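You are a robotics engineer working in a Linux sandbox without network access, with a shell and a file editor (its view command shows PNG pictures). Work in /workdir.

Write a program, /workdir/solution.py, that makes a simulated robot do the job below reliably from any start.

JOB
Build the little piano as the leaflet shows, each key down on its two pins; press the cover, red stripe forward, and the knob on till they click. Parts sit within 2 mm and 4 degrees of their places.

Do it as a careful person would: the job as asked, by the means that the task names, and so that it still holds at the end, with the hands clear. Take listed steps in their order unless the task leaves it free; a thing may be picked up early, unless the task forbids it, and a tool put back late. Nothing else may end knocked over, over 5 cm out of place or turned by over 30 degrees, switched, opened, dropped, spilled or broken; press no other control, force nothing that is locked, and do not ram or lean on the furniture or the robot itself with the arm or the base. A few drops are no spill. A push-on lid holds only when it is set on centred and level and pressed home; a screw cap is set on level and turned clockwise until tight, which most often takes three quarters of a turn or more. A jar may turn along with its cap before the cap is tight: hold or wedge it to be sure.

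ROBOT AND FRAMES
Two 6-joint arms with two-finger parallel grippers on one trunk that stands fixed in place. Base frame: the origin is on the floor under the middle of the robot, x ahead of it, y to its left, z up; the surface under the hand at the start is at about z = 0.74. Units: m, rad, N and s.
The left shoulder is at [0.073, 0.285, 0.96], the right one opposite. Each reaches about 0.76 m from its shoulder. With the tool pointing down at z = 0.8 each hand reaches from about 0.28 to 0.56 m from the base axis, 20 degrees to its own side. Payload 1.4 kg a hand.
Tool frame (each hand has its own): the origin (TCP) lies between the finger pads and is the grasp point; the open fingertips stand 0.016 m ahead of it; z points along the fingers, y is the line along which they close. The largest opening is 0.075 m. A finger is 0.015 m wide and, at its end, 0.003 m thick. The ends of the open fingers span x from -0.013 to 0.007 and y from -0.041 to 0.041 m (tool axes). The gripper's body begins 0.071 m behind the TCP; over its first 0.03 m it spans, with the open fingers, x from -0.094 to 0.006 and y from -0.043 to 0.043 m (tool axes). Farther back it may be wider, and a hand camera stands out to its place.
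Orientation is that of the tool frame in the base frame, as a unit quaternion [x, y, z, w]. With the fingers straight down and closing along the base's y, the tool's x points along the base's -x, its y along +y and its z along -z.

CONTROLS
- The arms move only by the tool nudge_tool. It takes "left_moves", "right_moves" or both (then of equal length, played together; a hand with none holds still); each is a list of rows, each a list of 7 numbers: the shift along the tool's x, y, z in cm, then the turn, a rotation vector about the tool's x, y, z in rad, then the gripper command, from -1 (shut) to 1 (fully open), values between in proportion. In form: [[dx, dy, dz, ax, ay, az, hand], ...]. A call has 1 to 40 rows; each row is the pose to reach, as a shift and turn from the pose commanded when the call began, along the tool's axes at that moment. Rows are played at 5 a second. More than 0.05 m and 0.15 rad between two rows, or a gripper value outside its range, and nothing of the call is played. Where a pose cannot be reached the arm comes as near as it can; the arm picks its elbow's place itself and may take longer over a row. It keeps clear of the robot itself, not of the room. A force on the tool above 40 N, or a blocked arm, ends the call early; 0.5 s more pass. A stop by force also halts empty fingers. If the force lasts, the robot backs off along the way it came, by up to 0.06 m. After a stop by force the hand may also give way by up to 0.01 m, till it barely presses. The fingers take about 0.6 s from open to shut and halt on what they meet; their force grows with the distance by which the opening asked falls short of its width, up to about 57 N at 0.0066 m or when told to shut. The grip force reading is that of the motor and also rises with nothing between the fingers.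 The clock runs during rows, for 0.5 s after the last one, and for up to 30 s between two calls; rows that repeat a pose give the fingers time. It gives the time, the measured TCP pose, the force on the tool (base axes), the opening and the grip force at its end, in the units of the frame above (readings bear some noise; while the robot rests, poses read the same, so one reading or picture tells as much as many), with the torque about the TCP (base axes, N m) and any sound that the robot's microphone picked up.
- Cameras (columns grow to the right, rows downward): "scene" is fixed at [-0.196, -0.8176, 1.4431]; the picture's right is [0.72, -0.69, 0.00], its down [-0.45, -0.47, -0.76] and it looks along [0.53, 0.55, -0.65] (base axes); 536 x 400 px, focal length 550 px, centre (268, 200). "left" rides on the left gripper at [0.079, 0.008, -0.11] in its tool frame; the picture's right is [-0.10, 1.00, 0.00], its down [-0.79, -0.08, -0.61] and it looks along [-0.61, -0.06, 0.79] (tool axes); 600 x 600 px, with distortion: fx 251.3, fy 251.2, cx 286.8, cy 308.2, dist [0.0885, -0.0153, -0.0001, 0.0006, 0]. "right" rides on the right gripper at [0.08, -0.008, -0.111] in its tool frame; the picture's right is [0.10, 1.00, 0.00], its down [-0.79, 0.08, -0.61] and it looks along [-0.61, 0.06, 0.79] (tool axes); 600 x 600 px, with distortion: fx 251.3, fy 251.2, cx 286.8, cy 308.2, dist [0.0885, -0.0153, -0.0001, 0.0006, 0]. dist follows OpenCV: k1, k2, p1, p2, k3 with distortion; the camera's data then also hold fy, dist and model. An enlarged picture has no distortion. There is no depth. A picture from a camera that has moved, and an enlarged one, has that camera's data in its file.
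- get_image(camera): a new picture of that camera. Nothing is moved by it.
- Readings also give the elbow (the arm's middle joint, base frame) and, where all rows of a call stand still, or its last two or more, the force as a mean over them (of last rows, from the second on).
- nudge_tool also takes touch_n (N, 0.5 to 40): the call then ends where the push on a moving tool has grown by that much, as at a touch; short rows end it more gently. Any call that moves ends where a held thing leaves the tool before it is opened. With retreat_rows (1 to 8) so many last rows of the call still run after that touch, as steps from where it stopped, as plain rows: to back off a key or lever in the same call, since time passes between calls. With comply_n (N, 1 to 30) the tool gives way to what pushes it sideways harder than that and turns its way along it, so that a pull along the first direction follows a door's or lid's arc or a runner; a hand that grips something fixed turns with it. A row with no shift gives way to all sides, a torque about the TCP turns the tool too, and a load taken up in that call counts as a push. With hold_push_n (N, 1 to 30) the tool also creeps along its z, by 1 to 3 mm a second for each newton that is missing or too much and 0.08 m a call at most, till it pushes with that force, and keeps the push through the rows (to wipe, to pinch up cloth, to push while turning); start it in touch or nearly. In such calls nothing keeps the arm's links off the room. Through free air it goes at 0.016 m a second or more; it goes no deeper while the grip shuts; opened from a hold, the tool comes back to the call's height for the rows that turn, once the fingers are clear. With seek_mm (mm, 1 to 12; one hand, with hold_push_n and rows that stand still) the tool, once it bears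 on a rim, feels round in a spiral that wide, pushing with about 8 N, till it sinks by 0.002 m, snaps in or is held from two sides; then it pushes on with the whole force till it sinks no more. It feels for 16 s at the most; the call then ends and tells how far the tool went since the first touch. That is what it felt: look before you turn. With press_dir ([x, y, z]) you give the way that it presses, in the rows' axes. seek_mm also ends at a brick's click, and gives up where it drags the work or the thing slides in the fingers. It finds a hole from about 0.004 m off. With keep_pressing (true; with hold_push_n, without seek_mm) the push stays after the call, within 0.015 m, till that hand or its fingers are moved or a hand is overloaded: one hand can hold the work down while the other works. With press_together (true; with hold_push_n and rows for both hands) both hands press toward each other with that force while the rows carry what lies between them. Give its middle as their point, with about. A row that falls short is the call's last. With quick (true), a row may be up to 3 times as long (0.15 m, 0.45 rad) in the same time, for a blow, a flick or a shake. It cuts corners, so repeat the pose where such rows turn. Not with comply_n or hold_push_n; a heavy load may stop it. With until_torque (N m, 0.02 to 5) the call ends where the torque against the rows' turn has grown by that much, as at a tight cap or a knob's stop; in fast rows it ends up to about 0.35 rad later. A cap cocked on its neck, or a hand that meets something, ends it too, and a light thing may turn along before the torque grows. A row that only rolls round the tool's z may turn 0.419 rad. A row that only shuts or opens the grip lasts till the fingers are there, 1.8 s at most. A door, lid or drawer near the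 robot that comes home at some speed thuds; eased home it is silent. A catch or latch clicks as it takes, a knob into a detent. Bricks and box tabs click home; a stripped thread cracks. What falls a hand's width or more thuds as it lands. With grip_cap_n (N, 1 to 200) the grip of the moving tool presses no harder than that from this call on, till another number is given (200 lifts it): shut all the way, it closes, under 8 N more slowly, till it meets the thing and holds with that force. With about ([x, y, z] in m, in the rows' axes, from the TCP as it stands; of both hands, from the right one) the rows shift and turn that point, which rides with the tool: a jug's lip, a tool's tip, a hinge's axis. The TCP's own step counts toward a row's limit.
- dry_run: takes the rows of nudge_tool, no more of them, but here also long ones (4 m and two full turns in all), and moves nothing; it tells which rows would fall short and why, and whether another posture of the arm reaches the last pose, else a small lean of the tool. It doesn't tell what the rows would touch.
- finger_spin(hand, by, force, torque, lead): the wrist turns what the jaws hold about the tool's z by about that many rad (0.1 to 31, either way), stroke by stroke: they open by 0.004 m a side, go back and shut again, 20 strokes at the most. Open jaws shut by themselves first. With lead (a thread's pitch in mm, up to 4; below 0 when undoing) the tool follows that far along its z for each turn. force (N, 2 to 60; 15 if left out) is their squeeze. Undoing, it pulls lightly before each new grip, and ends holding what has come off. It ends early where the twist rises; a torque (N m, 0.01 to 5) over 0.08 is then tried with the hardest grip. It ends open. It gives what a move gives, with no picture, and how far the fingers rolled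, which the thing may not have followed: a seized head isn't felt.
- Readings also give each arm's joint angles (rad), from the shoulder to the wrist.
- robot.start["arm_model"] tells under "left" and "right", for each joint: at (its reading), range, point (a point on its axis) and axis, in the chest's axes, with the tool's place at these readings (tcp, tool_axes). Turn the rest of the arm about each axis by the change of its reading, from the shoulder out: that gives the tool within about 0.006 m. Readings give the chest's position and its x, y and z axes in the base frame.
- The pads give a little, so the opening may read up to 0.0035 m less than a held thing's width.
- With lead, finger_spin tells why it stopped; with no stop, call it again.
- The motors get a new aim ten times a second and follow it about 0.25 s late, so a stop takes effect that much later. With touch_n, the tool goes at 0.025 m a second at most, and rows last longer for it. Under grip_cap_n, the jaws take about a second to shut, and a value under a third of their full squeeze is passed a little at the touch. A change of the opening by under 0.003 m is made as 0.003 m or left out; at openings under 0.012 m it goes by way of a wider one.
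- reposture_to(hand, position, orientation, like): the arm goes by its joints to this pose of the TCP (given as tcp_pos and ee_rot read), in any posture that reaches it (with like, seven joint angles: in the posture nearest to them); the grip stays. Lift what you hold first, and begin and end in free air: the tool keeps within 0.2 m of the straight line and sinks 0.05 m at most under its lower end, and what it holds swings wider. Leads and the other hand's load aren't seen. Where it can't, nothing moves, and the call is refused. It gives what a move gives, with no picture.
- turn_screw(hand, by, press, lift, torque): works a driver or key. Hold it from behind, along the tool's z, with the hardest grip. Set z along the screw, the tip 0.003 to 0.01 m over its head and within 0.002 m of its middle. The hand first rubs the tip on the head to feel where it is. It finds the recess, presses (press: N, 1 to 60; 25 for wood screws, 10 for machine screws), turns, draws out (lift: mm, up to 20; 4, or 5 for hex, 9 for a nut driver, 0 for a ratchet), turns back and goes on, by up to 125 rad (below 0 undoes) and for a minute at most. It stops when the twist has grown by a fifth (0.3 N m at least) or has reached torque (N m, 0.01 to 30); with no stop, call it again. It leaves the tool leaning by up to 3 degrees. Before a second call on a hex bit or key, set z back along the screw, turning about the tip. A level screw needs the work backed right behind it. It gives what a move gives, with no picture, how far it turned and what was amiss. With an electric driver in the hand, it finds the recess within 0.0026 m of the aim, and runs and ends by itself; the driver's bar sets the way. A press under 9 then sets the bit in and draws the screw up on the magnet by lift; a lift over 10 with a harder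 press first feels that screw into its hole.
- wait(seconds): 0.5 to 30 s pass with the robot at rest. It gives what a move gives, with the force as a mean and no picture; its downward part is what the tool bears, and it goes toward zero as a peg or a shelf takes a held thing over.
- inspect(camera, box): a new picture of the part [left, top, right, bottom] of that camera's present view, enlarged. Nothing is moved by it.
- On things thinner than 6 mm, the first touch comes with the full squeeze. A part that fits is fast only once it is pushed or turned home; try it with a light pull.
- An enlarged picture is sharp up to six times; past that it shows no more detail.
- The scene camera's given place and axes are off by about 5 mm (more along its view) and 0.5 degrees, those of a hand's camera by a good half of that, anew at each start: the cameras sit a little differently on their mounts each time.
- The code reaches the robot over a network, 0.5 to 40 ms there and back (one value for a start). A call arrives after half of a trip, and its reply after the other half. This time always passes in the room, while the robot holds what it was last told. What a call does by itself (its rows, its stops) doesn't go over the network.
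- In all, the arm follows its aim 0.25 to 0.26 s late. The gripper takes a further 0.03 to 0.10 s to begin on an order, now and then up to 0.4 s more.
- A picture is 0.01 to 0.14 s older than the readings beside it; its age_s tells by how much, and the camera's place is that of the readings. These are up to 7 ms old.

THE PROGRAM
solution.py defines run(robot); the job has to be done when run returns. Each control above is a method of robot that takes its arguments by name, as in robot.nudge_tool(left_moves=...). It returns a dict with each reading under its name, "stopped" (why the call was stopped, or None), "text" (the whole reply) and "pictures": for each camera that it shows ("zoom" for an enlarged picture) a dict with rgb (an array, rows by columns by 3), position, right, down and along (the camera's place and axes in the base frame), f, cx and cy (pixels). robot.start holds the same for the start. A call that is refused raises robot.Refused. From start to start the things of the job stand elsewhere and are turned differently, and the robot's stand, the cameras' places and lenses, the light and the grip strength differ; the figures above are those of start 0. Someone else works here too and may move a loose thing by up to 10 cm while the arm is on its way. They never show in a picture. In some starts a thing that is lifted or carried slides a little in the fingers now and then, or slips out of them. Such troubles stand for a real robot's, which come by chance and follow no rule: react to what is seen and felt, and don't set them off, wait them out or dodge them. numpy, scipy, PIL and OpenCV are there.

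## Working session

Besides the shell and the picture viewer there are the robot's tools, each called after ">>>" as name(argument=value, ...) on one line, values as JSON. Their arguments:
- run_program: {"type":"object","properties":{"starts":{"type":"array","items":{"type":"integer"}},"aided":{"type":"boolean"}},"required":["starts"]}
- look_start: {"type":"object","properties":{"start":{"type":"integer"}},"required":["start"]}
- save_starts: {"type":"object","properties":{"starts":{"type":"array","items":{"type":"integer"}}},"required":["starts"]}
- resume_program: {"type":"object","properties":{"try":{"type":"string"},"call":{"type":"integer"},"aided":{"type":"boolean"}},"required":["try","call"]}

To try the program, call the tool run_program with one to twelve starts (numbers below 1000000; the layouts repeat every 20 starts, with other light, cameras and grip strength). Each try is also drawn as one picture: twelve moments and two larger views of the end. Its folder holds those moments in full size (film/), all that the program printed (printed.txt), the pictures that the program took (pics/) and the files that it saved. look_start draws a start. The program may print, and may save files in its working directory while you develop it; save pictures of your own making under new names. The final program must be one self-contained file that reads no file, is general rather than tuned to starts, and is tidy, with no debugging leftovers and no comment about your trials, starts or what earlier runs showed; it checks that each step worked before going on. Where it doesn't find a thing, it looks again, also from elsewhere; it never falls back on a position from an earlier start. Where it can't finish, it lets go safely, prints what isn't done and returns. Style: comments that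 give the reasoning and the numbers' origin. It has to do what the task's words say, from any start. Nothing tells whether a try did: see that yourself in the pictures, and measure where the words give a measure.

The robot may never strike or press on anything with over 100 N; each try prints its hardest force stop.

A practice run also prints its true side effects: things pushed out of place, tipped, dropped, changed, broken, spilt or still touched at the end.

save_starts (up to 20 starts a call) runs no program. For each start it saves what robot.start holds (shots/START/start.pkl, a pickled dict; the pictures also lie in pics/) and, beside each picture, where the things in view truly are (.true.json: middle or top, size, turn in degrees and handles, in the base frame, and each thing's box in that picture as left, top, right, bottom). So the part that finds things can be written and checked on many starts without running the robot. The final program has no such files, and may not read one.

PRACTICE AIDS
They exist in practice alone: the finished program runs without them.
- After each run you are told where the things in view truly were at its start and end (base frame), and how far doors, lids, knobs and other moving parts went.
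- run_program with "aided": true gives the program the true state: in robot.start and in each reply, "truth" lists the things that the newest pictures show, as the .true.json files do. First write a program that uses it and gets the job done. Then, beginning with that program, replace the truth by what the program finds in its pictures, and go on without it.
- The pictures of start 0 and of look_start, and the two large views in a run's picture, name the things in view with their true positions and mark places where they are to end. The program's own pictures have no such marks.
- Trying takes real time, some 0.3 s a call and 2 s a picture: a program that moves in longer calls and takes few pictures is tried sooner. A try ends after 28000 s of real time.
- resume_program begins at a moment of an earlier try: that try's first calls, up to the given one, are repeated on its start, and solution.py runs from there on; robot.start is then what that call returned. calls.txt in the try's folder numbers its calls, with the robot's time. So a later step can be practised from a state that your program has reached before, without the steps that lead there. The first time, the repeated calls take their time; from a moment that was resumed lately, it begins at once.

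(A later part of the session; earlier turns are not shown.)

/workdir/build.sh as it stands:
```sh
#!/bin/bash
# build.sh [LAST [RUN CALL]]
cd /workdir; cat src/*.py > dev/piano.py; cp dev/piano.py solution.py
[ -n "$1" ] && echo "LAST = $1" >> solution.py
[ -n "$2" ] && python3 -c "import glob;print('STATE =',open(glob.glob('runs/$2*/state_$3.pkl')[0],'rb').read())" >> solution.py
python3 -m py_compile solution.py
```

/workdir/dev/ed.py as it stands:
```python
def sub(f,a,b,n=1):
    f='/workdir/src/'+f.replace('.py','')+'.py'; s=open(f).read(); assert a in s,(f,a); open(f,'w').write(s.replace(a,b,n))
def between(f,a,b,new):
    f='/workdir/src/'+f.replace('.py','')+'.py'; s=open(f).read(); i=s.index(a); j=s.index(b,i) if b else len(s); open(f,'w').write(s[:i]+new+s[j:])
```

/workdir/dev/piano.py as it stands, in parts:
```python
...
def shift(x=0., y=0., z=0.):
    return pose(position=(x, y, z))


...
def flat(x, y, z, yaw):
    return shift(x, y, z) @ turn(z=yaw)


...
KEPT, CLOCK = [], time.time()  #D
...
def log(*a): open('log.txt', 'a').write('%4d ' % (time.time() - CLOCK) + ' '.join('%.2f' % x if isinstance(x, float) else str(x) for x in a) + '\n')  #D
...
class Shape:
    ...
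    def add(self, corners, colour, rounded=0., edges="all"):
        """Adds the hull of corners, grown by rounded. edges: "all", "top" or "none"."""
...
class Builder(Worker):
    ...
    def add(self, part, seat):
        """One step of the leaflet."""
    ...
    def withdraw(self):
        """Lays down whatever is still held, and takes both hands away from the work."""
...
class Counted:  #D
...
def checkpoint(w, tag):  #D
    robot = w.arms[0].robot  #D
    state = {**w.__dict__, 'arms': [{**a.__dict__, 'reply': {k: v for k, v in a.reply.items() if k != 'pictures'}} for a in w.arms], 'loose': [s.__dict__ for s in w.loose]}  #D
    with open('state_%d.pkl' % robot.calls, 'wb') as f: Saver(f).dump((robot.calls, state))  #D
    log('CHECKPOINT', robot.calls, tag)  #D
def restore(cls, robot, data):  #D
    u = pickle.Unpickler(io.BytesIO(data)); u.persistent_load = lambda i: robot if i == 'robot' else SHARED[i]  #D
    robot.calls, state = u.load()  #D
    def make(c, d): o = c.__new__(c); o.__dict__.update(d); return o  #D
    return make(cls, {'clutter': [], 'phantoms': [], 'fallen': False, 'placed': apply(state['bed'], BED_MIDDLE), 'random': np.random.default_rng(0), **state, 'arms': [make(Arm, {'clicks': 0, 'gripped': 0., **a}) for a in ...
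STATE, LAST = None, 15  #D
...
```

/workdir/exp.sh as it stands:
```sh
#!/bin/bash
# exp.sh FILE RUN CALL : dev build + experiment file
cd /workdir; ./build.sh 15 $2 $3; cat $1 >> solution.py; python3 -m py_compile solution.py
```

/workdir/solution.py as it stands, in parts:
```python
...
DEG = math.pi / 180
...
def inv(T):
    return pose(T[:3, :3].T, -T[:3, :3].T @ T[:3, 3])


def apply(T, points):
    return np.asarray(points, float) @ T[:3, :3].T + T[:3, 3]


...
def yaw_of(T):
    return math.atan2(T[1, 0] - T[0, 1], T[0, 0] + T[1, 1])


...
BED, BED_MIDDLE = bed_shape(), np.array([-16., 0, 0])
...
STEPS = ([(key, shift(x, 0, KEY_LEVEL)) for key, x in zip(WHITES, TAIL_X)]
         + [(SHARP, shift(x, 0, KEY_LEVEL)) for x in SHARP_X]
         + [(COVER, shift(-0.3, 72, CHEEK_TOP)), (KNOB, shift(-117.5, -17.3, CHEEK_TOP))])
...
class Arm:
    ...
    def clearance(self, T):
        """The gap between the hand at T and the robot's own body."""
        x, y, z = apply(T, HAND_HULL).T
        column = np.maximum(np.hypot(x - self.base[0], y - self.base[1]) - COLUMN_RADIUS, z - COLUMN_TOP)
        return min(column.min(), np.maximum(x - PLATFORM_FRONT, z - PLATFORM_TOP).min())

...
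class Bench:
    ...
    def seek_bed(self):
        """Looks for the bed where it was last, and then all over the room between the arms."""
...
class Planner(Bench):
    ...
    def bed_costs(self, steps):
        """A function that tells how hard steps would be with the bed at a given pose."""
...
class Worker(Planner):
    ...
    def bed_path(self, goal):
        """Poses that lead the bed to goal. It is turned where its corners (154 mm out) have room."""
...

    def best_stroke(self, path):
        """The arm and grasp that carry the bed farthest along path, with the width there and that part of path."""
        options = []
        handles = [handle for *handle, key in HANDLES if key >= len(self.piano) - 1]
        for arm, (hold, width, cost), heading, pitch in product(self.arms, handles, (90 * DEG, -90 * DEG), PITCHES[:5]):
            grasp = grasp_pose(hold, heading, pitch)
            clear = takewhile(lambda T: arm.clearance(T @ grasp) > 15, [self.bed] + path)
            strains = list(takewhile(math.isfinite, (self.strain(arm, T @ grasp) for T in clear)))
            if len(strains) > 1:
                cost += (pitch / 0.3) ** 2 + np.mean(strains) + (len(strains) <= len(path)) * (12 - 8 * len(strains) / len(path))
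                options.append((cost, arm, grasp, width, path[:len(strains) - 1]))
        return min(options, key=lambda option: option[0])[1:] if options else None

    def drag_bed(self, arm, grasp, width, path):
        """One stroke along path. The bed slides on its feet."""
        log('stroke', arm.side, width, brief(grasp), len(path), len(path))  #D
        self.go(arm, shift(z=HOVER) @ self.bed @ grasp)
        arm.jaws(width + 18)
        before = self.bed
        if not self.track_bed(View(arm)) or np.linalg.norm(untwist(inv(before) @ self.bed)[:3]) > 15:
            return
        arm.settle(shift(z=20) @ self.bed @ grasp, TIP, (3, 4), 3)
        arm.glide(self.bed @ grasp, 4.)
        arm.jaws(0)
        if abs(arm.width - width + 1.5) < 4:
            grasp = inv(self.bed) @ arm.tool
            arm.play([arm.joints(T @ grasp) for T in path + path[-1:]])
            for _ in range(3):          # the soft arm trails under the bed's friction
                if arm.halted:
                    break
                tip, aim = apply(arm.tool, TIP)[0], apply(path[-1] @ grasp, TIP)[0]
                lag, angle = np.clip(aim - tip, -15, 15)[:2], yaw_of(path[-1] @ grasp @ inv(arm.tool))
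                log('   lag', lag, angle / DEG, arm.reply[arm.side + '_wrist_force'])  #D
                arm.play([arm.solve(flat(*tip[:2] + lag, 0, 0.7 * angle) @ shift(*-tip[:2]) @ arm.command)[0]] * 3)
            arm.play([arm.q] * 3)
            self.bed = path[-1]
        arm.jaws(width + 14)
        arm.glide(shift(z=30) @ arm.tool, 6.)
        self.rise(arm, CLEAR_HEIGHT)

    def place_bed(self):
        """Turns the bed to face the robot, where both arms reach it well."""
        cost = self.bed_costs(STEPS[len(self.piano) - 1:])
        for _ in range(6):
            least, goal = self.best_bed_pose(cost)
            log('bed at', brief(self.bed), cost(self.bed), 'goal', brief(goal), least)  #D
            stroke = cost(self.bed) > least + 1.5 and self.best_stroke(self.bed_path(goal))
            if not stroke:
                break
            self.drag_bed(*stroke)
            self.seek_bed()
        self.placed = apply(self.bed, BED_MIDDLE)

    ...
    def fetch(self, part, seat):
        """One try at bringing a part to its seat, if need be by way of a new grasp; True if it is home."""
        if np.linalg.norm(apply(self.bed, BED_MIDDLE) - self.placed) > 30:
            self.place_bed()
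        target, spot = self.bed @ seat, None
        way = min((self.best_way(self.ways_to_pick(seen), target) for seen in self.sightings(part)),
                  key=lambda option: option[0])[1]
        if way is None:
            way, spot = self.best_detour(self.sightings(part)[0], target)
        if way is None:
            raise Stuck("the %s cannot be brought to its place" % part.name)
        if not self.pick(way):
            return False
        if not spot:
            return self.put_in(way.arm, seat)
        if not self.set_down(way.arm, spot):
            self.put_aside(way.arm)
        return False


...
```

```bash
cd /workdir/dev; python3 - <<'EOF'
from ed import *
sub('i_work', '''    def best_stroke(self, path):
        """The arm and grasp that carry the bed farthest along path, with the width there and that part of path."""
''', '''    def best_stroke(self, path, clearance):
        """The arm and grasp that carry the bed farthest along path, with the width there and that part of path.

        The hand keeps clearance from the robot's body.
        """
''')
sub('i_work', "arm.clearance(T @ grasp) > 15, [self.bed] + path)", "arm.clearance(T @ grasp) > clearance, [self.bed] + path)")
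sub('i_work', "            if len(strains) > 1:\n", "            if len(strains) > 2:\n")
sub('i_work', '''        cost = self.bed_costs(STEPS[len(self.piano) - 1:])
        for _ in range(6):
''', '''        cost, clearance = self.bed_costs(STEPS[len(self.piano) - 1:]), 15
        for _ in range(6):
''')
sub('i_work', "self.best_stroke(self.bed_path(goal))", "self.best_stroke(self.bed_path(goal), clearance)")
sub('i_work', '''            self.drag_bed(*stroke)
            self.seek_bed()
''', '''            before = self.bed
            self.drag_bed(*stroke)
            self.seek_bed()
            if np.abs(self.bed - before)[:2].max() < 8 and abs(yaw_of(inv(before) @ self.bed)) < 5 * DEG:
                clearance += 15     # the robot may not have let its hand come that close
''')
sub('i_work', '''        if np.linalg.norm(apply(self.bed, BED_MIDDLE) - self.placed) > 30:
''', '''        if np.linalg.norm(apply(self.bed, BED_MIDDLE) - self.placed) > 30:      # at first, or once it has been moved
''')
EOF
cat > /workdir/final.sh <<'EOF'
#!/bin/bash
# the final build: no dev files, no dev lines
cd /workdir; cat src/[a-l]_*.py | grep -v '#D$' > solution.py; python3 -m py_compile solution.py
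EOF
chmod +x /workdir/final.sh; cd /workdir; ./final.sh; wc solution.py; python3 -m pyflakes solution.py 2>&1 | head; awk 'length > 120' solution.py | wc -l; awk 'length > 130' solution.py | wc -l; sed -n 1,75p solution.py
```

```text
  2318  15277 120015 solution.py
python3.13: No module named pyflakes
27
1
import math
from contextlib import suppress
from itertools import product, takewhile

import cv2
import numpy as np
from scipy.optimize import least_squares
from scipy.spatial import ConvexHull, cKDTree
from scipy.spatial.transform import Rotation

# ----------------------------------------------------------------------------------------
# Poses: 4 x 4 matrices, millimetres and radians
# ----------------------------------------------------------------------------------------

DEG = math.pi / 180


def pose(rotation=np.eye(3), position=(0, 0, 0)):
    T = np.eye(4)
    T[:3, :3], T[:3, 3] = rotation, position
    return T


def shift(x=0., y=0., z=0.):
    return pose(position=(x, y, z))


def turn(x=0., y=0., z=0.):
    return pose(cv2.Rodrigues(np.array([x, y, z], float))[0])


def twist(v):
    """The pose for a shift v[:3] and a rotation vector v[3:]."""
    return shift(*v[:3]) @ turn(*v[3:])


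def untwist(T):
    return np.r_[T[:3, 3], Rotation.from_matrix(T[:3, :3]).as_rotvec()]


def inv(T):
    return pose(T[:3, :3].T, -T[:3, :3].T @ T[:3, 3])


def apply(T, points):
    return np.asarray(points, float) @ T[:3, :3].T + T[:3, 3]


def unit(v):
    v = np.asarray(v, float)
    return v / np.maximum(np.linalg.norm(v, axis=-1, keepdims=True), 1e-12)


def flat(x, y, z, yaw):
    return shift(x, y, z) @ turn(z=yaw)


def yaw_of(T):
    return math.atan2(T[1, 0] - T[0, 1], T[0, 0] + T[1, 1])


def tilt_of(T):
    return math.acos(min(1., max(-1., T[2, 2])))


def wrap(angle):
    return (angle + math.pi) % (2 * math.pi) - math.pi


def blend(A, B, t):
    return A @ twist(t * untwist(inv(A) @ B))


# ----------------------------------------------------------------------------------------
# Pictures
```

```bash
cd /workdir; grep -v '#D$' src/c_fit.py
```

```text
# ----------------------------------------------------------------------------------------
# Finding the pose of a known shape from its edges
# ----------------------------------------------------------------------------------------

# The things' usual colours in the hand cameras. Only the steps between them are looked for,
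# so the light may differ. FLOOR is whatever a thing lies on, and is read from the picture.
COLOURS = np.array([
    (0, 0, 0), (52, 78, 125), (140, 42, 46), (52, 115, 62), (215, 213, 205), (36, 34, 33),
    (205, 105, 45), (200, 62, 62), (40, 40, 40), (40, 38, 36), (40, 38, 36),
    (175, 72, 70), (198, 127, 82), (214, 190, 75), (88, 143, 92), (82, 156, 168), (74, 93, 166),
    (126, 78, 161)], float)
FLOOR, BLUE, FELT, BOARD, WHITE, BLACK, ORANGE, STRIPE, GRIPPER, CAP, GLOSS, NOTE = range(12)
SIDE_SHADE = 0.6            # upright faces get about this share of the light
# Brightness and two colour differences; brightness counts half, since shadows change it too.
OPPONENT = np.array([[0.29, 0.29, 0.29], [0.71, -0.71, 0], [0.41, 0.41, -0.82]]).T


def tone(rgb):
    return np.log(rgb + 12) @ OPPONENT


def tint(rgb):
    """The colour differences alone, in which a lamp's white reflection does not show."""
    return rgb @ (OPPONENT * [0, 0.025, 0.025])


def box(x0, x1, y0, y1, z0, z1):
    return np.array([(x, y, z) for x in (x0, x1) for y in (y0, y1) for z in (z0, z1)], float)


def drum(x, y, radius, z0, z1, sides=12):
    """An upright prism whose sides touch the circle."""
    angles, r = np.arange(sides) * 2 * math.pi / sides, radius / math.cos(math.pi / sides)
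    return np.array([(x + r * math.cos(a), y + r * math.sin(a), z) for a in angles for z in (z0, z1)])


class Shape:
    """A thing made of convex solids, with points spread along their edges."""

    def __init__(self, step):
        self.step, self.solids, self.edges = step, [], np.zeros((0, 10))

    def add(self, corners, colour, rounded=0., edges="all"):
        """Adds the hull of corners, grown by rounded. edges: "all", "top" or "none"."""
        hull = ConvexHull(corners)
        normals = [hull.equations[:, :3]]
        top = corners[:, 2].max() - 1e-6
        rows = [self.edges]
        for i, neighbours in enumerate(hull.neighbors):
            for k, j in enumerate(neighbours):
                n1, n2 = hull.equations[i, :3], hull.equations[j, :3]
                if j < i or n1 @ n2 > 0.9999:
                    continue
                a, b = corners[np.delete(hull.simplices[i], k)]
                if rounded:
                    normals.append([unit(n1 + n2)])
                if edges == "all" or edges == "top" and min(a[2], b[2]) > top:
                    length = np.linalg.norm(b - a)      # short edges tell much, so they get more points
                    count = max(1, round(length / self.step), min(10, round(2 * length / self.step)))
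                    rows.append([[*(a + (b - a) * t), *unit(b - a), *unit(n1 + n2), rounded]
                                 for t in (np.arange(count) + 0.5) / count])
        normals = np.unique(np.vstack(normals).round(6), axis=0)
        paints = 2 * colour + ((normals[:, 2] < 0.5) & (not rounded) & (edges == "all"))
        reach = (corners @ normals.T).max(0) + rounded
        self.solids.append((corners + rounded * np.sign(corners - corners.mean(0)), normals, reach, paints))
        self.edges = np.vstack(rows)
        return self

    @property
    def corners(self):
        return np.vstack([solid[0] for solid in self.solids])


def merged(body):
    """One shape for the search, from a list of (shape, shift)."""
    whole = Shape(1.)
    whole.solids = [(corners + P[:3, 3], normals, reach + normals @ P[:3, 3], paints)
                    for shape, P in body for corners, normals, reach, paints in shape.solids]
    return whole


def cast(scene, points):
    """Depth and paint of what the camera sees towards each point; scene: (shape, pose) pairs."""
    rays = points / points[:, 2:]
    u, v = rays[:, 0].copy(), rays[:, 1].copy()
    depth, paint = np.full(len(rays), 1e9), np.full(len(rays), 2 * FLOOR)
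    for shape, T in scene:
        eye = inv(T)[:3, 3]
        for corners, normals, reach, paints in shape.solids:
            c = apply(T, corners)
            if c[:, 2].max() < 1:
                continue
            i = np.arange(len(rays))
            if c[:, 2].min() > 1:
                c = c[:, :2] / c[:, 2:]
                low, high = c.min(0), c.max(0)
                i = i[(u > low[0]) & (u < high[0]) & (v > low[1]) & (v < high[1])]
                if not len(i):
                    continue
            slope = rays[i] @ (T[:3, :3] @ normals.T) + 1e-12
            t = (reach - normals @ eye) / slope
            entries = np.where(slope < 0, t, -1e9)
            entry = entries.max(1)
            hit = (entry < np.where(slope > 0, t, 1e9).min(1)) & (entry > 0) & (entry < depth[i])
            depth[i[hit]], paint[i[hit]] = entry[hit], paints[entries[hit].argmax(1)]
    return depth, paint


class EdgeMatch:
    """Where the edges that a body should show lie in one picture.

    body is a list of (shape, pose in the body) and T its pose in the camera; others are the
    things around it. Each edge is looked for up to reach pixels to either side.
    """

    def __init__(self, picture, body, T, others, reach):
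        placed = [(shape, T @ P) for shape, P in body]
        X, along, out, radius = (np.vstack(column) for column in zip(*[
            (apply(P, s.edges[:, :3]), s.edges[:, 3:6] @ P[:3, :3].T, s.edges[:, 6:9] @ P[:3, :3].T,
             s.edges[:, 9:]) for s, P in placed]))
        across = unit(np.cross(along, X))
        across *= np.where((across * out).sum(1) < 0, -1, 1)[:, None]
        X = X + radius * across             # the outline of a rounded edge
        i = np.flatnonzero((X[:, 2] > 25) & picture.inside(picture.pixels(X), 8))

        # An edge counts if nothing hides it and each of its sides shows one paint for 3 pixels.
        pixel = X[i, 2:] / picture.focal[0]
        near, far = np.maximum(1.2 * pixel, 0.4) * across[i], np.maximum(3 * pixel, 0.8) * across[i]
        depth, paint = cast(placed + others, np.vstack([X[i] + d for d in (0, -near, near, -far, far)]))
        paint = paint.reshape(5, -1)
        clean = ((depth[:len(i)] > X[i, 2] - 1.5 - 2 * radius[i, 0]) & (paint[1] != paint[2])
                 & (paint[1] == paint[3]) & (paint[2] == paint[4]))
        i, inner, outer = i[clean], paint[1, clean], paint[2, clean]
        self.expected, self.index, self.facing, self.found = 0, i[:0], np.zeros((0, 2)), np.zeros(0, bool)
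        self.rows, self.offsets, self.points = np.zeros((0, 6)), np.zeros(0), np.zeros((0, 3))
        if len(i) < 3:
            return
        X, along, across = X[i], along[i], across[i]
        at = picture.pixels(X)
        tangent = picture.pixels(X + along) - at
        normal = unit(tangent[:, ::-1] * [-1, 1])
        gain = ((picture.pixels(X + 0.2 * across) - at) * normal).sum(1) / 0.2      # pixels per mm
        normal, gain = normal * np.sign(gain)[:, None], np.abs(gain)
        tangent = unit(tangent) * np.clip(0.4 * np.linalg.norm(tangent, axis=1), 0.5, 2)[:, None]
        steps = np.arange(-int(reach) - 5., int(reach) + 6)
        line = at[:, None] + normal[:, None] * steps[:, None]
        profile = sum(picture.colours(line + k * tangent[:, None]) for k in (-2, -1, 0, 1, 2)) / 5

        tones, t = tone(np.stack([COLOURS, SIDE_SHADE * COLOURS], 1).reshape(-1, 3)), tone(profile)
        wanted = tones[inner] - tones[outer]
        glossy = np.isin([inner // 2, outer // 2], (GLOSS, CAP))
        on_floor = outer == 2 * FLOOR
        if on_floor.any():
            floor = t[:, -2:].mean(1)
            floor[np.linalg.norm(tones[inner] - floor, axis=1) < 0.3] = np.median(floor[on_floor], axis=0)
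            wanted[on_floor] = (tones[inner] - floor)[on_floor]
            # A sharp's faces mirror lamps and floor and may be of any grey: its outline is where
            # the floor's colour ends.
            outline = on_floor & glossy[0]
            unlike = np.linalg.norm((t - floor[:, None])[outline], axis=2, keepdims=True)
            t[outline], wanted[outline] = np.tanh(unlike / 0.4) * [0.4, 0, 0], (0.4, 0, 0)
        contrast = np.linalg.norm(wanted, axis=1)

        seen = (t[:, :-4] + t[:, 1:-3] - t[:, 3:-1] - t[:, 4:]) / 2
        strength = (seen * unit(wanted)[:, None]).sum(2)
        # Any step will do at its other edges, but they lie so close that the search has to be narrow.
        shiny = (glossy.all(0) | np.isin([inner, outer], (2 * GLOSS, 2 * CAP)).any(0)) & ~on_floor
        strength[shiny], contrast[shiny] = np.linalg.norm(seen[shiny], axis=2), 0.7 * (reach < 3.5 * picture.scale ** 0.7)
        peak = (strength[:, 3:-3] >= strength[:, 2:-4]) & (strength[:, 3:-3] >= strength[:, 4:-2])
        likeness = np.maximum(strength / (np.linalg.norm(seen, axis=2) + 1e-6), 0)
        merit = (np.minimum(strength / (0.5 * contrast[:, None] + 1e-6), 1) * likeness ** 2)[:, 3:-3] * peak
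        best = (merit * (1 - 0.4 * (steps[5:-5] / (reach + 1)) ** 2)).argmax(1)
        n = np.arange(len(i))
        usable = contrast > 0.3
        found = usable & (merit[n, best] > 0.3)
        # A fold may not show at all, nor a key's shaded or mirroring side against a tray.
        faint = (inner // 2 == outer // 2) | glossy.all(0) | np.isin(inner, (2 * WHITE + 1, 2 * GLOSS + 1))
        usable &= found | ~faint

        # To a fraction of a pixel: the middle of the slope between the two colours.
        window = profile[n[:, None], best[:, None] + np.arange(2, 9)]
        level = (window * (window[:, :2].sum(1) - window[:, -2:].sum(1))[:, None]).sum(2)
        slope = np.maximum(level[:, :-1] - level[:, 1:], 0) ** 2
        offsets = steps[5:-5][best] + slope @ np.arange(-2.5, 3) / (slope.sum(1) + 1e-9)

        points, across = apply(inv(T), X), across @ T[:3, :3]
        self.rows = (gain[:, None] * np.hstack([across, np.cross(points, across)]))[found]
        self.offsets, self.points, self.index = offsets[found], points[found], i[found]
        self.facing = unit(across[usable, :2]) ** 2
        self.expected, self.at, self.normal, self.found = usable.sum(), at[usable], normal[usable], found[usable]


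class Fit:
    """The pose in the camera at which a body's edges fit the pictures best.

    guess is where it is thought to be; spread tells how well (mm along and rad about the body's
    axes, at the point pivot). The search narrows by the steps of reaches, given in pixels of
    the plain view.
    """

    def __init__(self, pictures, body, guess, spread, others, reaches, pivot=(0, 0, 0), start=None):
        centre = shift(*pivot)
        body = [(shape, inv(centre) @ P) for shape, P in body]
        prior = np.diag(1 / np.array(spread, float) ** 2)
        guess = guess @ centre
        T = guess if start is None else start @ centre
        for reach in reaches:
            self.matches = [EdgeMatch(p, body, T, others, reach * p.scale ** min(1, 0.3 + reach / 8))
                            for p in pictures]
            reach *= max(p.scale for p in pictures) ** min(1, 0.3 + reach / 8)
            rows = np.vstack([m.rows for m in self.matches])
            offsets = np.concatenate([m.offsets for m in self.matches])
            pull, move = prior @ untwist(inv(T) @ guess), np.zeros(6)
            # Errors along an edge go together, so that a point is worth about one pixel.
            for scale in np.geomspace(reach, max(0.45, reach / 6), 6):
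                weights = 1 / (1 + ((offsets - rows @ move) / scale) ** 2) ** 2 / max(1., reach / 3) ** 2
                information = rows.T @ (rows * weights[:, None]) + prior
                move = np.linalg.solve(information, rows.T @ (weights * offsets) + pull)
            T = T @ twist(move)
        self.pose, self.covariance = T @ inv(centre), np.linalg.inv(information)
        # A long thing fits along its sides wherever it is slid, so the score is the share of
        # edge points met among those across x or among those across y, whichever is less.
        facing = np.vstack([m.facing for m in self.matches])
        met = np.concatenate([m.found for m in self.matches])
        met[met] = np.abs(offsets - rows @ move) < np.maximum(1.2, 0.35 * np.linalg.norm(rows[:, :3], axis=1))
        self.shares = facing[met].sum(0) / (facing.sum(0) + 4)
        self.score, self.support = self.shares.min(), (facing[met].sum(0) * self.shares)


class Pattern:
    """How a shape looks from above on a plain floor, to be searched for at every turn."""

    def __init__(self, shape, cell, turns, span=2 * math.pi, border=9., look=tone):
        self.look = look
        low, high = shape.corners.min(0), shape.corners.max(0)
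        self.middle, self.size, self.cell = (low + high) / 2, (high - low) / 2, cell
        self.yaws = np.arange(turns) * span / turns
        n = math.ceil((np.linalg.norm((high - low)[:2]) / 2 + border) / cell)
        grid = np.stack(np.meshgrid(*[np.arange(-n, n + 1.) * cell] * 2, [0]), -1).reshape(-1, 3)
        colours = COLOURS.copy()
        colours[FLOOR] = (135, 128, 98)
        self.kernels = []
        for yaw in self.yaws:
            T = turn(x=math.pi) @ shift(z=-5000) @ turn(z=yaw) @ shift(*-self.middle)
            paint = cast([(shape, T)], grid * [1, -1, 1] + [0, 0, 5000])[1].reshape(2 * n + 1, -1)
            disc = cv2.getStructuringElement(cv2.MORPH_ELLIPSE, (2 * round(border / cell) + 1,) * 2)
            mask = cv2.dilate((paint > 1).astype(np.float32), disc)
            look = cv2.GaussianBlur(self.look(colours[paint // 2]).astype(np.float32), (0, 0), 1.)
            look = (look - look[mask > 0].mean(0)) * mask[..., None]
            self.kernels.append((mask, look / np.linalg.norm(look)))

    def search(self, picture, camera, blockers, centre, radius, count, least):
        """The best places within radius of the floor's point centre, by normalised correlation.

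        Gives (score, pose) pairs, in the frame in which camera and centre are given.
        """
        extent = radius + self.cell * (len(self.kernels[0][0]) // 2)
        ticks = np.arange(-extent, extent, self.cell)
        world = np.stack(np.meshgrid(ticks, ticks, [self.middle[2]]), -1)[:, :, 0] + centre
        points = apply(inv(camera), world)
        pixels = picture.pixels(points)
        seen = (points[..., 2] > 40) & picture.inside(pixels, 1)
        seen[seen] = cast(blockers, points[seen])[1] == 2 * FLOOR
        if seen.sum() < 100:
            return []
        look = self.look(picture.colours(pixels)).astype(np.float32)
        look[~seen] = np.median(look[seen], axis=0)
        look = cv2.GaussianBlur(look - look[seen].mean(0), (0, 0), 0.8)
        stack = np.dstack([look, (look ** 2).sum(2)])
        scores = []
        for mask, kernel in self.kernels:
            sums = cv2.filter2D(stack, -1, mask, borderType=cv2.BORDER_CONSTANT)
            energy = sums[..., 3] - (sums[..., :3] ** 2).sum(2) / mask.sum()
            product = sum(cv2.filter2D(look[..., c], -1, kernel[..., c], borderType=cv2.BORDER_CONSTANT)
                          for c in range(3))
            scores.append(product / np.sqrt(np.maximum(energy, 0) + 0.01 * mask.sum()))
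        best, which = np.max(scores, axis=0), np.argmax(scores, axis=0)
        best[~seen | (np.hypot(ticks, ticks[:, None]) > radius)] = 0
        places = []
        while len(places) < count and best.max() > least:
            at = np.unravel_index(best.argmax(), best.shape)
            T = flat(*world[at], self.yaws[which[at]]) @ shift(*-self.middle)
            places.append((best[at], T))
            local = apply(inv(T), world) - self.middle
            best[(np.abs(local[..., :2]) < np.maximum(0.8 * self.size[:2], 11)).all(2)] = 0
        return places
```

```bash
cd /workdir; grep CHECKPOINT runs/064_start222/log.txt | tr '\n' ' ' | cut -c1-600; cat > dev/xb.py <<'EOF'

def run(robot):
    w = restore(Builder, Counted(robot), STATE); old = w.bed
    m = apply(old, BED_MIDDLE)
    goal = flat(m[0] + MOVE[0], m[1] + MOVE[1], m[2], yaw_of(old) + MOVE[2] * DEG) @ shift(*-BED_MIDDLE)
    w.drag_bed(*w.best_stroke(w.bed_path(goal), 15)); w.bed = old
    log('MOVED')
    try:
        for part, seat in STEPS[len(w.piano) - 1:LAST]:
            checkpoint(w, part.name)
            w.add(part, seat)
        print('built')
    except Stuck as e:
        print(e); log('STUCK', e)
    finally:
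        pickle.dump(KEPT, open('kept.pkl', 'wb'))
    w.withdraw()
EOF
```

```text
 343 CHECKPOINT 151 stock  343 CHECKPOINT 151 C  407 CHECKPOINT 203 D  447 CHECKPOINT 235 E  489 CHECKPOINT 267 F  521 CHECKPOINT 293 G  558 CHECKPOINT 322 A  602 CHECKPOINT 351 B  699 CHECKPOINT 408 top C  754 CHECKPOINT 446 sharp  814 CHECKPOINT 484 sharp  847 CHECKPOINT 510 sharp  894 CHECKPOINT 541 sharp  953 CHECKPOINT 578 sharp 1012 CHECKPOINT 608 cover 1084 CHECKPOINT 647 knob 
```

```bash
cd /workdir; (cat dev/xb.py; echo "MOVE=(70,30,25); LAST=8") > /tmp/x.py; ./exp.sh /tmp/x.py 064_start222 322
```

```text
(no output)
```

>>> resume_program(try="064_start222", call=322)

```text
start 222: the program ran to its end; ended at 815 s after 199 calls; force stops 0; side effects: none; picture: runs/065_start222/film.png
truly, at the start (base frame, m): key bed middle [0.421, -0.09, 0.765], turned -149.0 degrees; c note key middle [0.374, 0.207, 0.752], turned -3.0 degrees; sharp key middle [0.462, -0.298, 0.758], turned -88.0 degrees; d note key middle [0.582, 0.201, 0.752], turned -1.0 degrees; sharp key middle [0.462, -0.344, 0.758], turned -91.0 degrees; e note key middle [0.322, 0.208, 0.752], turned -1.0 degrees; f note key middle [0.478, 0.204, 0.752], turned 0.0 degrees; sharp key middle [0.463, -0.39, 0.758], turned -90.0 degrees; g note key middle [0.426, 0.205, 0.752], turned -2.0 degrees; sharp key middle [0.462, -0.436, 0.758], turned -92.0 degrees; a note key middle [0.53, 0.202, 0.752], turned -3.0 degrees; sharp key middle [0.462, -0.482, 0.758], turned -89.0 degrees; b note key middle [0.315, -0.37, 0.752], turned 179.0 degrees; top c note key middle [0.367, -0.37, 0.752], turned -179.0 degrees; key cover middle [0.575, -0.39, 0.754], turned -90.0 degrees; volume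 knob middle [0.515, 0.32, 0.753], turned -7.0 degrees
truly, at the end (base frame, m): key bed middle [0.387, -0.027, 0.765], turned -94.0 degrees; c note key middle [0.386, 0.04, 0.767], turned -95.0 degrees; sharp key middle [0.463, -0.298, 0.758], turned -88.0 degrees; d note key middle [0.384, 0.016, 0.767], turned -95.0 degrees; sharp key middle [0.463, -0.344, 0.758], turned -91.0 degrees; e note key middle [0.382, -0.007, 0.767], turned -95.0 degrees; f note key middle [0.381, -0.031, 0.767], turned -95.0 degrees; sharp key middle [0.463, -0.39, 0.758], turned -90.0 degrees; g note key middle [0.379, -0.054, 0.767], turned -94.0 degrees; sharp key middle [0.463, -0.436, 0.758], turned -92.0 degrees; a note key middle [0.377, -0.077, 0.767], turned -94.0 degrees; sharp key middle [0.463, -0.482, 0.758], turned -89.0 degrees; b note key middle [0.375, -0.101, 0.767], turned -94.0 degrees; top c note key middle [0.374, -0.124, 0.767], turned -95.0 degrees; key cover middle [0.575, -0.39, 0.754], turned -90.0 degrees; volume knob middle [0.512, 0.344, 0.753], turned -6.0 degrees
built
```

```bash
cd /workdir; grep -E "MOVED|stroke|bed at|pick |felt|PLAY|set down| bed " runs/065*/log.txt | cut -c1-170 | head -40
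```

```text
 142 stroke right 12.80 [ 101.4   11.2   35.8 -122.   122.    10.7] 20 20
 146    bed [94.5 83.6] [-1.   2.1 -1.8  0.1 -0.3  0.3]
 165 MOVED
 165 pick A left back0 pitch20 slant0 cost1.4 room 20.00
 177 pick A left back0 pitch20 slant0 cost1.4 room 20.00
 183    at pick [-3.6  0.6 -1.4]
 192    bed [8.7 5.9] [-10.3   8.7   2.9   0.1   0.3   0.8]
 200 set down [386.9 281.1 744.   -0.   -0.  -90. ]
 209 bed at [452.4 -57.1 743.5   0.1   0.2 -63.3] 14.43 goal [359.7 -43.8 743.5   0.    0.  -90. ] 0.98
 209 stroke right 12.80 [ 101.4   11.2   35.8 -122.   122.    10.7] 18 18
 212    bed [98.2 95.6] [-1.5  1.2 -0.2  0.4 -0.2 -0.1]
 231 bed at [374.1 -44.9 744.   -0.5   0.2 -94.5] 1.54 goal [359.7 -45.  744.    0.    0.  -90. ] 0.78
 231 pick A left back0 pitch10 slant0 cost0.3 room 20.00
 238    at pick [-0.6 -0.   0.4]
 243    bed [94.2 87.5] [-0.5  2.6  0.5  0.4  0.3 -0.3]
 249    bed [94.2 88.9] [ 2.6 -2.3 -0.4 -0.1 -0.1 -0.4]
 257    bed [94.  89.1] [-0.1 -0.1  0.1  0.1  0.   0.1]
 266    bed [93.8 91.2] [-0.3  0.1 -0.1  0.   0.  -0. ]
 270    bed [94.3 94.6] [ 0.2 -0.3  0.2 -0.1  0.  -0. ]
 273   felt 0.10 0 [-0.3, 0.9, 4.4]
 274 pick B right back0 pitch0 slant0 cost0.0 room 20.00
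 282    at pick [-1.6  0.6 -1.6]
 288    bed [93.  89.8] [-0.9 -0.5 -0.8 -0.3 -0.3  0.5]
 291    bed [94.9 90.9] [ 0.5  1.8 -0.2  0.   0.2 -0.3]
 300    bed [95.5 92.5] [ 0.2 -0.3  0.   0.1 -0.   0.1]
 307    bed [95.1 91.6] [-0.1 -0.   0.1  0.  -0.   0. ]
 316    bed [95.2 92.6] [-0.2 -0.1  0.2 -0.1  0.1 -0. ]
 323    bed [94.8 90. ] [ 0.   0.1 -0.1  0.  -0.  -0. ]
 326    bed [94.8 91.4] [-0.  -0.2 -0.1  0.1  0.   0.1]
 329   felt -0.32 0 [0.0, -0.9, 4.1]
 330 pick top C right back0 pitch0 slant0 cost0.0 room 20.00
 336    at pick [ 0.7 -0.8  1.2]
 343    bed [96.7 90.1] [-0.5 -0.7  0.  -0.1 -0.2  0.3]
 349    bed [95.8 88.5] [ 0.7  1.1 -0.2 -0.   0.2 -0.3]
 358    bed [96.6 88.2] [-0.2 -0.1 -0.3  0.  -0.  -0.1]
 361    bed [96.4 92.5] [-0.  -0.2  0.2 -0.1  0.1  0.1]
 365   felt -0.14 0 [-1.7, -0.2, 4.8]
```

```bash
cd /workdir; ls; wc -l src/*.py; cat build.sh final.sh; ls runs | tail -20
```

```text
__pycache__
build.sh
dev
exp.sh
final.sh
pics
runs
shots
solution.py
src
start0
view
    79 src/a_geom.py
    35 src/b_pic.py
   288 src/c_fit.py
   126 src/d_things.py
   249 src/e_arm.py
   225 src/f_look.py
   202 src/g_bench.py
   205 src/h_plan.py
   479 src/i_work.py
   186 src/j_fallen.py
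   285 src/k_build.py
    13 src/l_run.py
    22 src/y_dev.py
    19 src/z_run.py
  2413 total
#!/bin/bash
# build.sh [LAST [RUN CALL]]
cd /workdir; cat src/*.py > dev/piano.py; cp dev/piano.py solution.py
[ -n "$1" ] && echo "LAST = $1" >> solution.py
[ -n "$2" ] && python3 -c "import glob;print('STATE =',open(glob.glob('runs/$2*/state_$3.pkl')[0],'rb').read())" >> solution.py
python3 -m py_compile solution.py
#!/bin/bash
# the final build: no dev files, no dev lines
cd /workdir; cat src/[a-l]_*.py | grep -v '#D$' > solution.py; python3 -m py_compile solution.py
057_start35
058_start35
059_start102
060_start36
061_start36
062_start36
063_start36
064_start220
064_start221
064_start222
064_start223
064_start224
064_start226
064_start227
064_start232
064_start233
064_start236
064_start237
064_start238
065_start222
```

```bash
cd /workdir; cat src/a_geom.py src/b_pic.py
```

```text
import math
from contextlib import suppress
from itertools import product, takewhile

import cv2
import numpy as np
from scipy.optimize import least_squares
from scipy.spatial import ConvexHull, cKDTree
from scipy.spatial.transform import Rotation

# ----------------------------------------------------------------------------------------
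# Poses: 4 x 4 matrices, millimetres and radians
# ----------------------------------------------------------------------------------------

DEG = math.pi / 180


def pose(rotation=np.eye(3), position=(0, 0, 0)):
    T = np.eye(4)
    T[:3, :3], T[:3, 3] = rotation, position
    return T


def shift(x=0., y=0., z=0.):
    return pose(position=(x, y, z))


def turn(x=0., y=0., z=0.):
    return pose(cv2.Rodrigues(np.array([x, y, z], float))[0])


def twist(v):
    """The pose for a shift v[:3] and a rotation vector v[3:]."""
    return shift(*v[:3]) @ turn(*v[3:])


def untwist(T):
    return np.r_[T[:3, 3], Rotation.from_matrix(T[:3, :3]).as_rotvec()]


def inv(T):
    return pose(T[:3, :3].T, -T[:3, :3].T @ T[:3, 3])


def apply(T, points):
    return np.asarray(points, float) @ T[:3, :3].T + T[:3, 3]


def unit(v):
    v = np.asarray(v, float)
    return v / np.maximum(np.linalg.norm(v, axis=-1, keepdims=True), 1e-12)


def flat(x, y, z, yaw):
    return shift(x, y, z) @ turn(z=yaw)


def yaw_of(T):
    return math.atan2(T[1, 0] - T[0, 1], T[0, 0] + T[1, 1])


def tilt_of(T):
    return math.acos(min(1., max(-1., T[2, 2])))


def wrap(angle):
    return (angle + math.pi) % (2 * math.pi) - math.pi


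def blend(A, B, t):
    return A @ twist(t * untwist(inv(A) @ B))


import time, pickle  #D
KEPT, CLOCK = [], time.time()  #D
np.set_printoptions(precision=1, suppress=True, linewidth=200)  #D
def log(*a): open('log.txt', 'a').write('%4d ' % (time.time() - CLOCK) + ' '.join('%.2f' % x if isinstance(x, float) else str(x) for x in a) + '\n')  #D
def keep(tag, view, pictures, *a): KEPT.append((tag, view.camera, view.arm.mount, view.arm.width, [{**p.__dict__, 'rgb': cv2.imencode('.jpg', p.rgb.astype(np.uint8), [1, 97, cv2.IMWRITE_JPEG_SAMPLING_FACTOR, cv2.IMWRITE_JPEG_SAMPLING_FACTOR_444])[1]} for p in pictures], *a))  #D
def brief(T): v = untwist(T); return np.r_[v[:3], np.degrees(v[3:])]  #D
# ----------------------------------------------------------------------------------------
# Pictures
# ----------------------------------------------------------------------------------------

class Picture:
    """One picture with its lens. Points are given in the camera's frame."""

    def __init__(self, data):
        self.rgb = np.ascontiguousarray(data["rgb"][..., :3]).astype(np.float32)
        self.size = np.array(self.rgb.shape[1::-1])
        self.focal = np.array([data["f"], data.get("fy", data["f"])])
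        self.centre = np.array([data["cx"], data["cy"]]) - 0.5    # pixels count from their middles
        self.dist = data.get("dist")
        self.scale = max(1., data["f"] / 251)       # its enlargement

    def pixels(self, points):
        depth = np.maximum(points[..., 2], 1e-3)
        x, y = np.clip(points[..., 0] / depth, -2, 2), np.clip(points[..., 1] / depth, -2, 2)
        if self.dist is not None:
            k1, k2, p1, p2, k3 = self.dist
            r2 = np.minimum(x * x + y * y, 4)
            k = 1 + r2 * (k1 + r2 * (k2 + r2 * k3))
            x, y = (x * k + 2 * p1 * x * y + p2 * (r2 + 2 * x * x),
                    y * k + p1 * (r2 + 2 * y * y) + 2 * p2 * x * y)
        return np.stack([x, y], -1) * self.focal + self.centre

    def inside(self, pixels, margin):
        return ((pixels > margin) & (pixels < self.size - 1 - margin)).all(-1)

    def colours(self, pixels):
        pixels = pixels.astype(np.float32)
        return cv2.remap(self.rgb, pixels[..., 0], pixels[..., 1], cv2.INTER_LINEAR,
                         borderMode=cv2.BORDER_REPLICATE)
```

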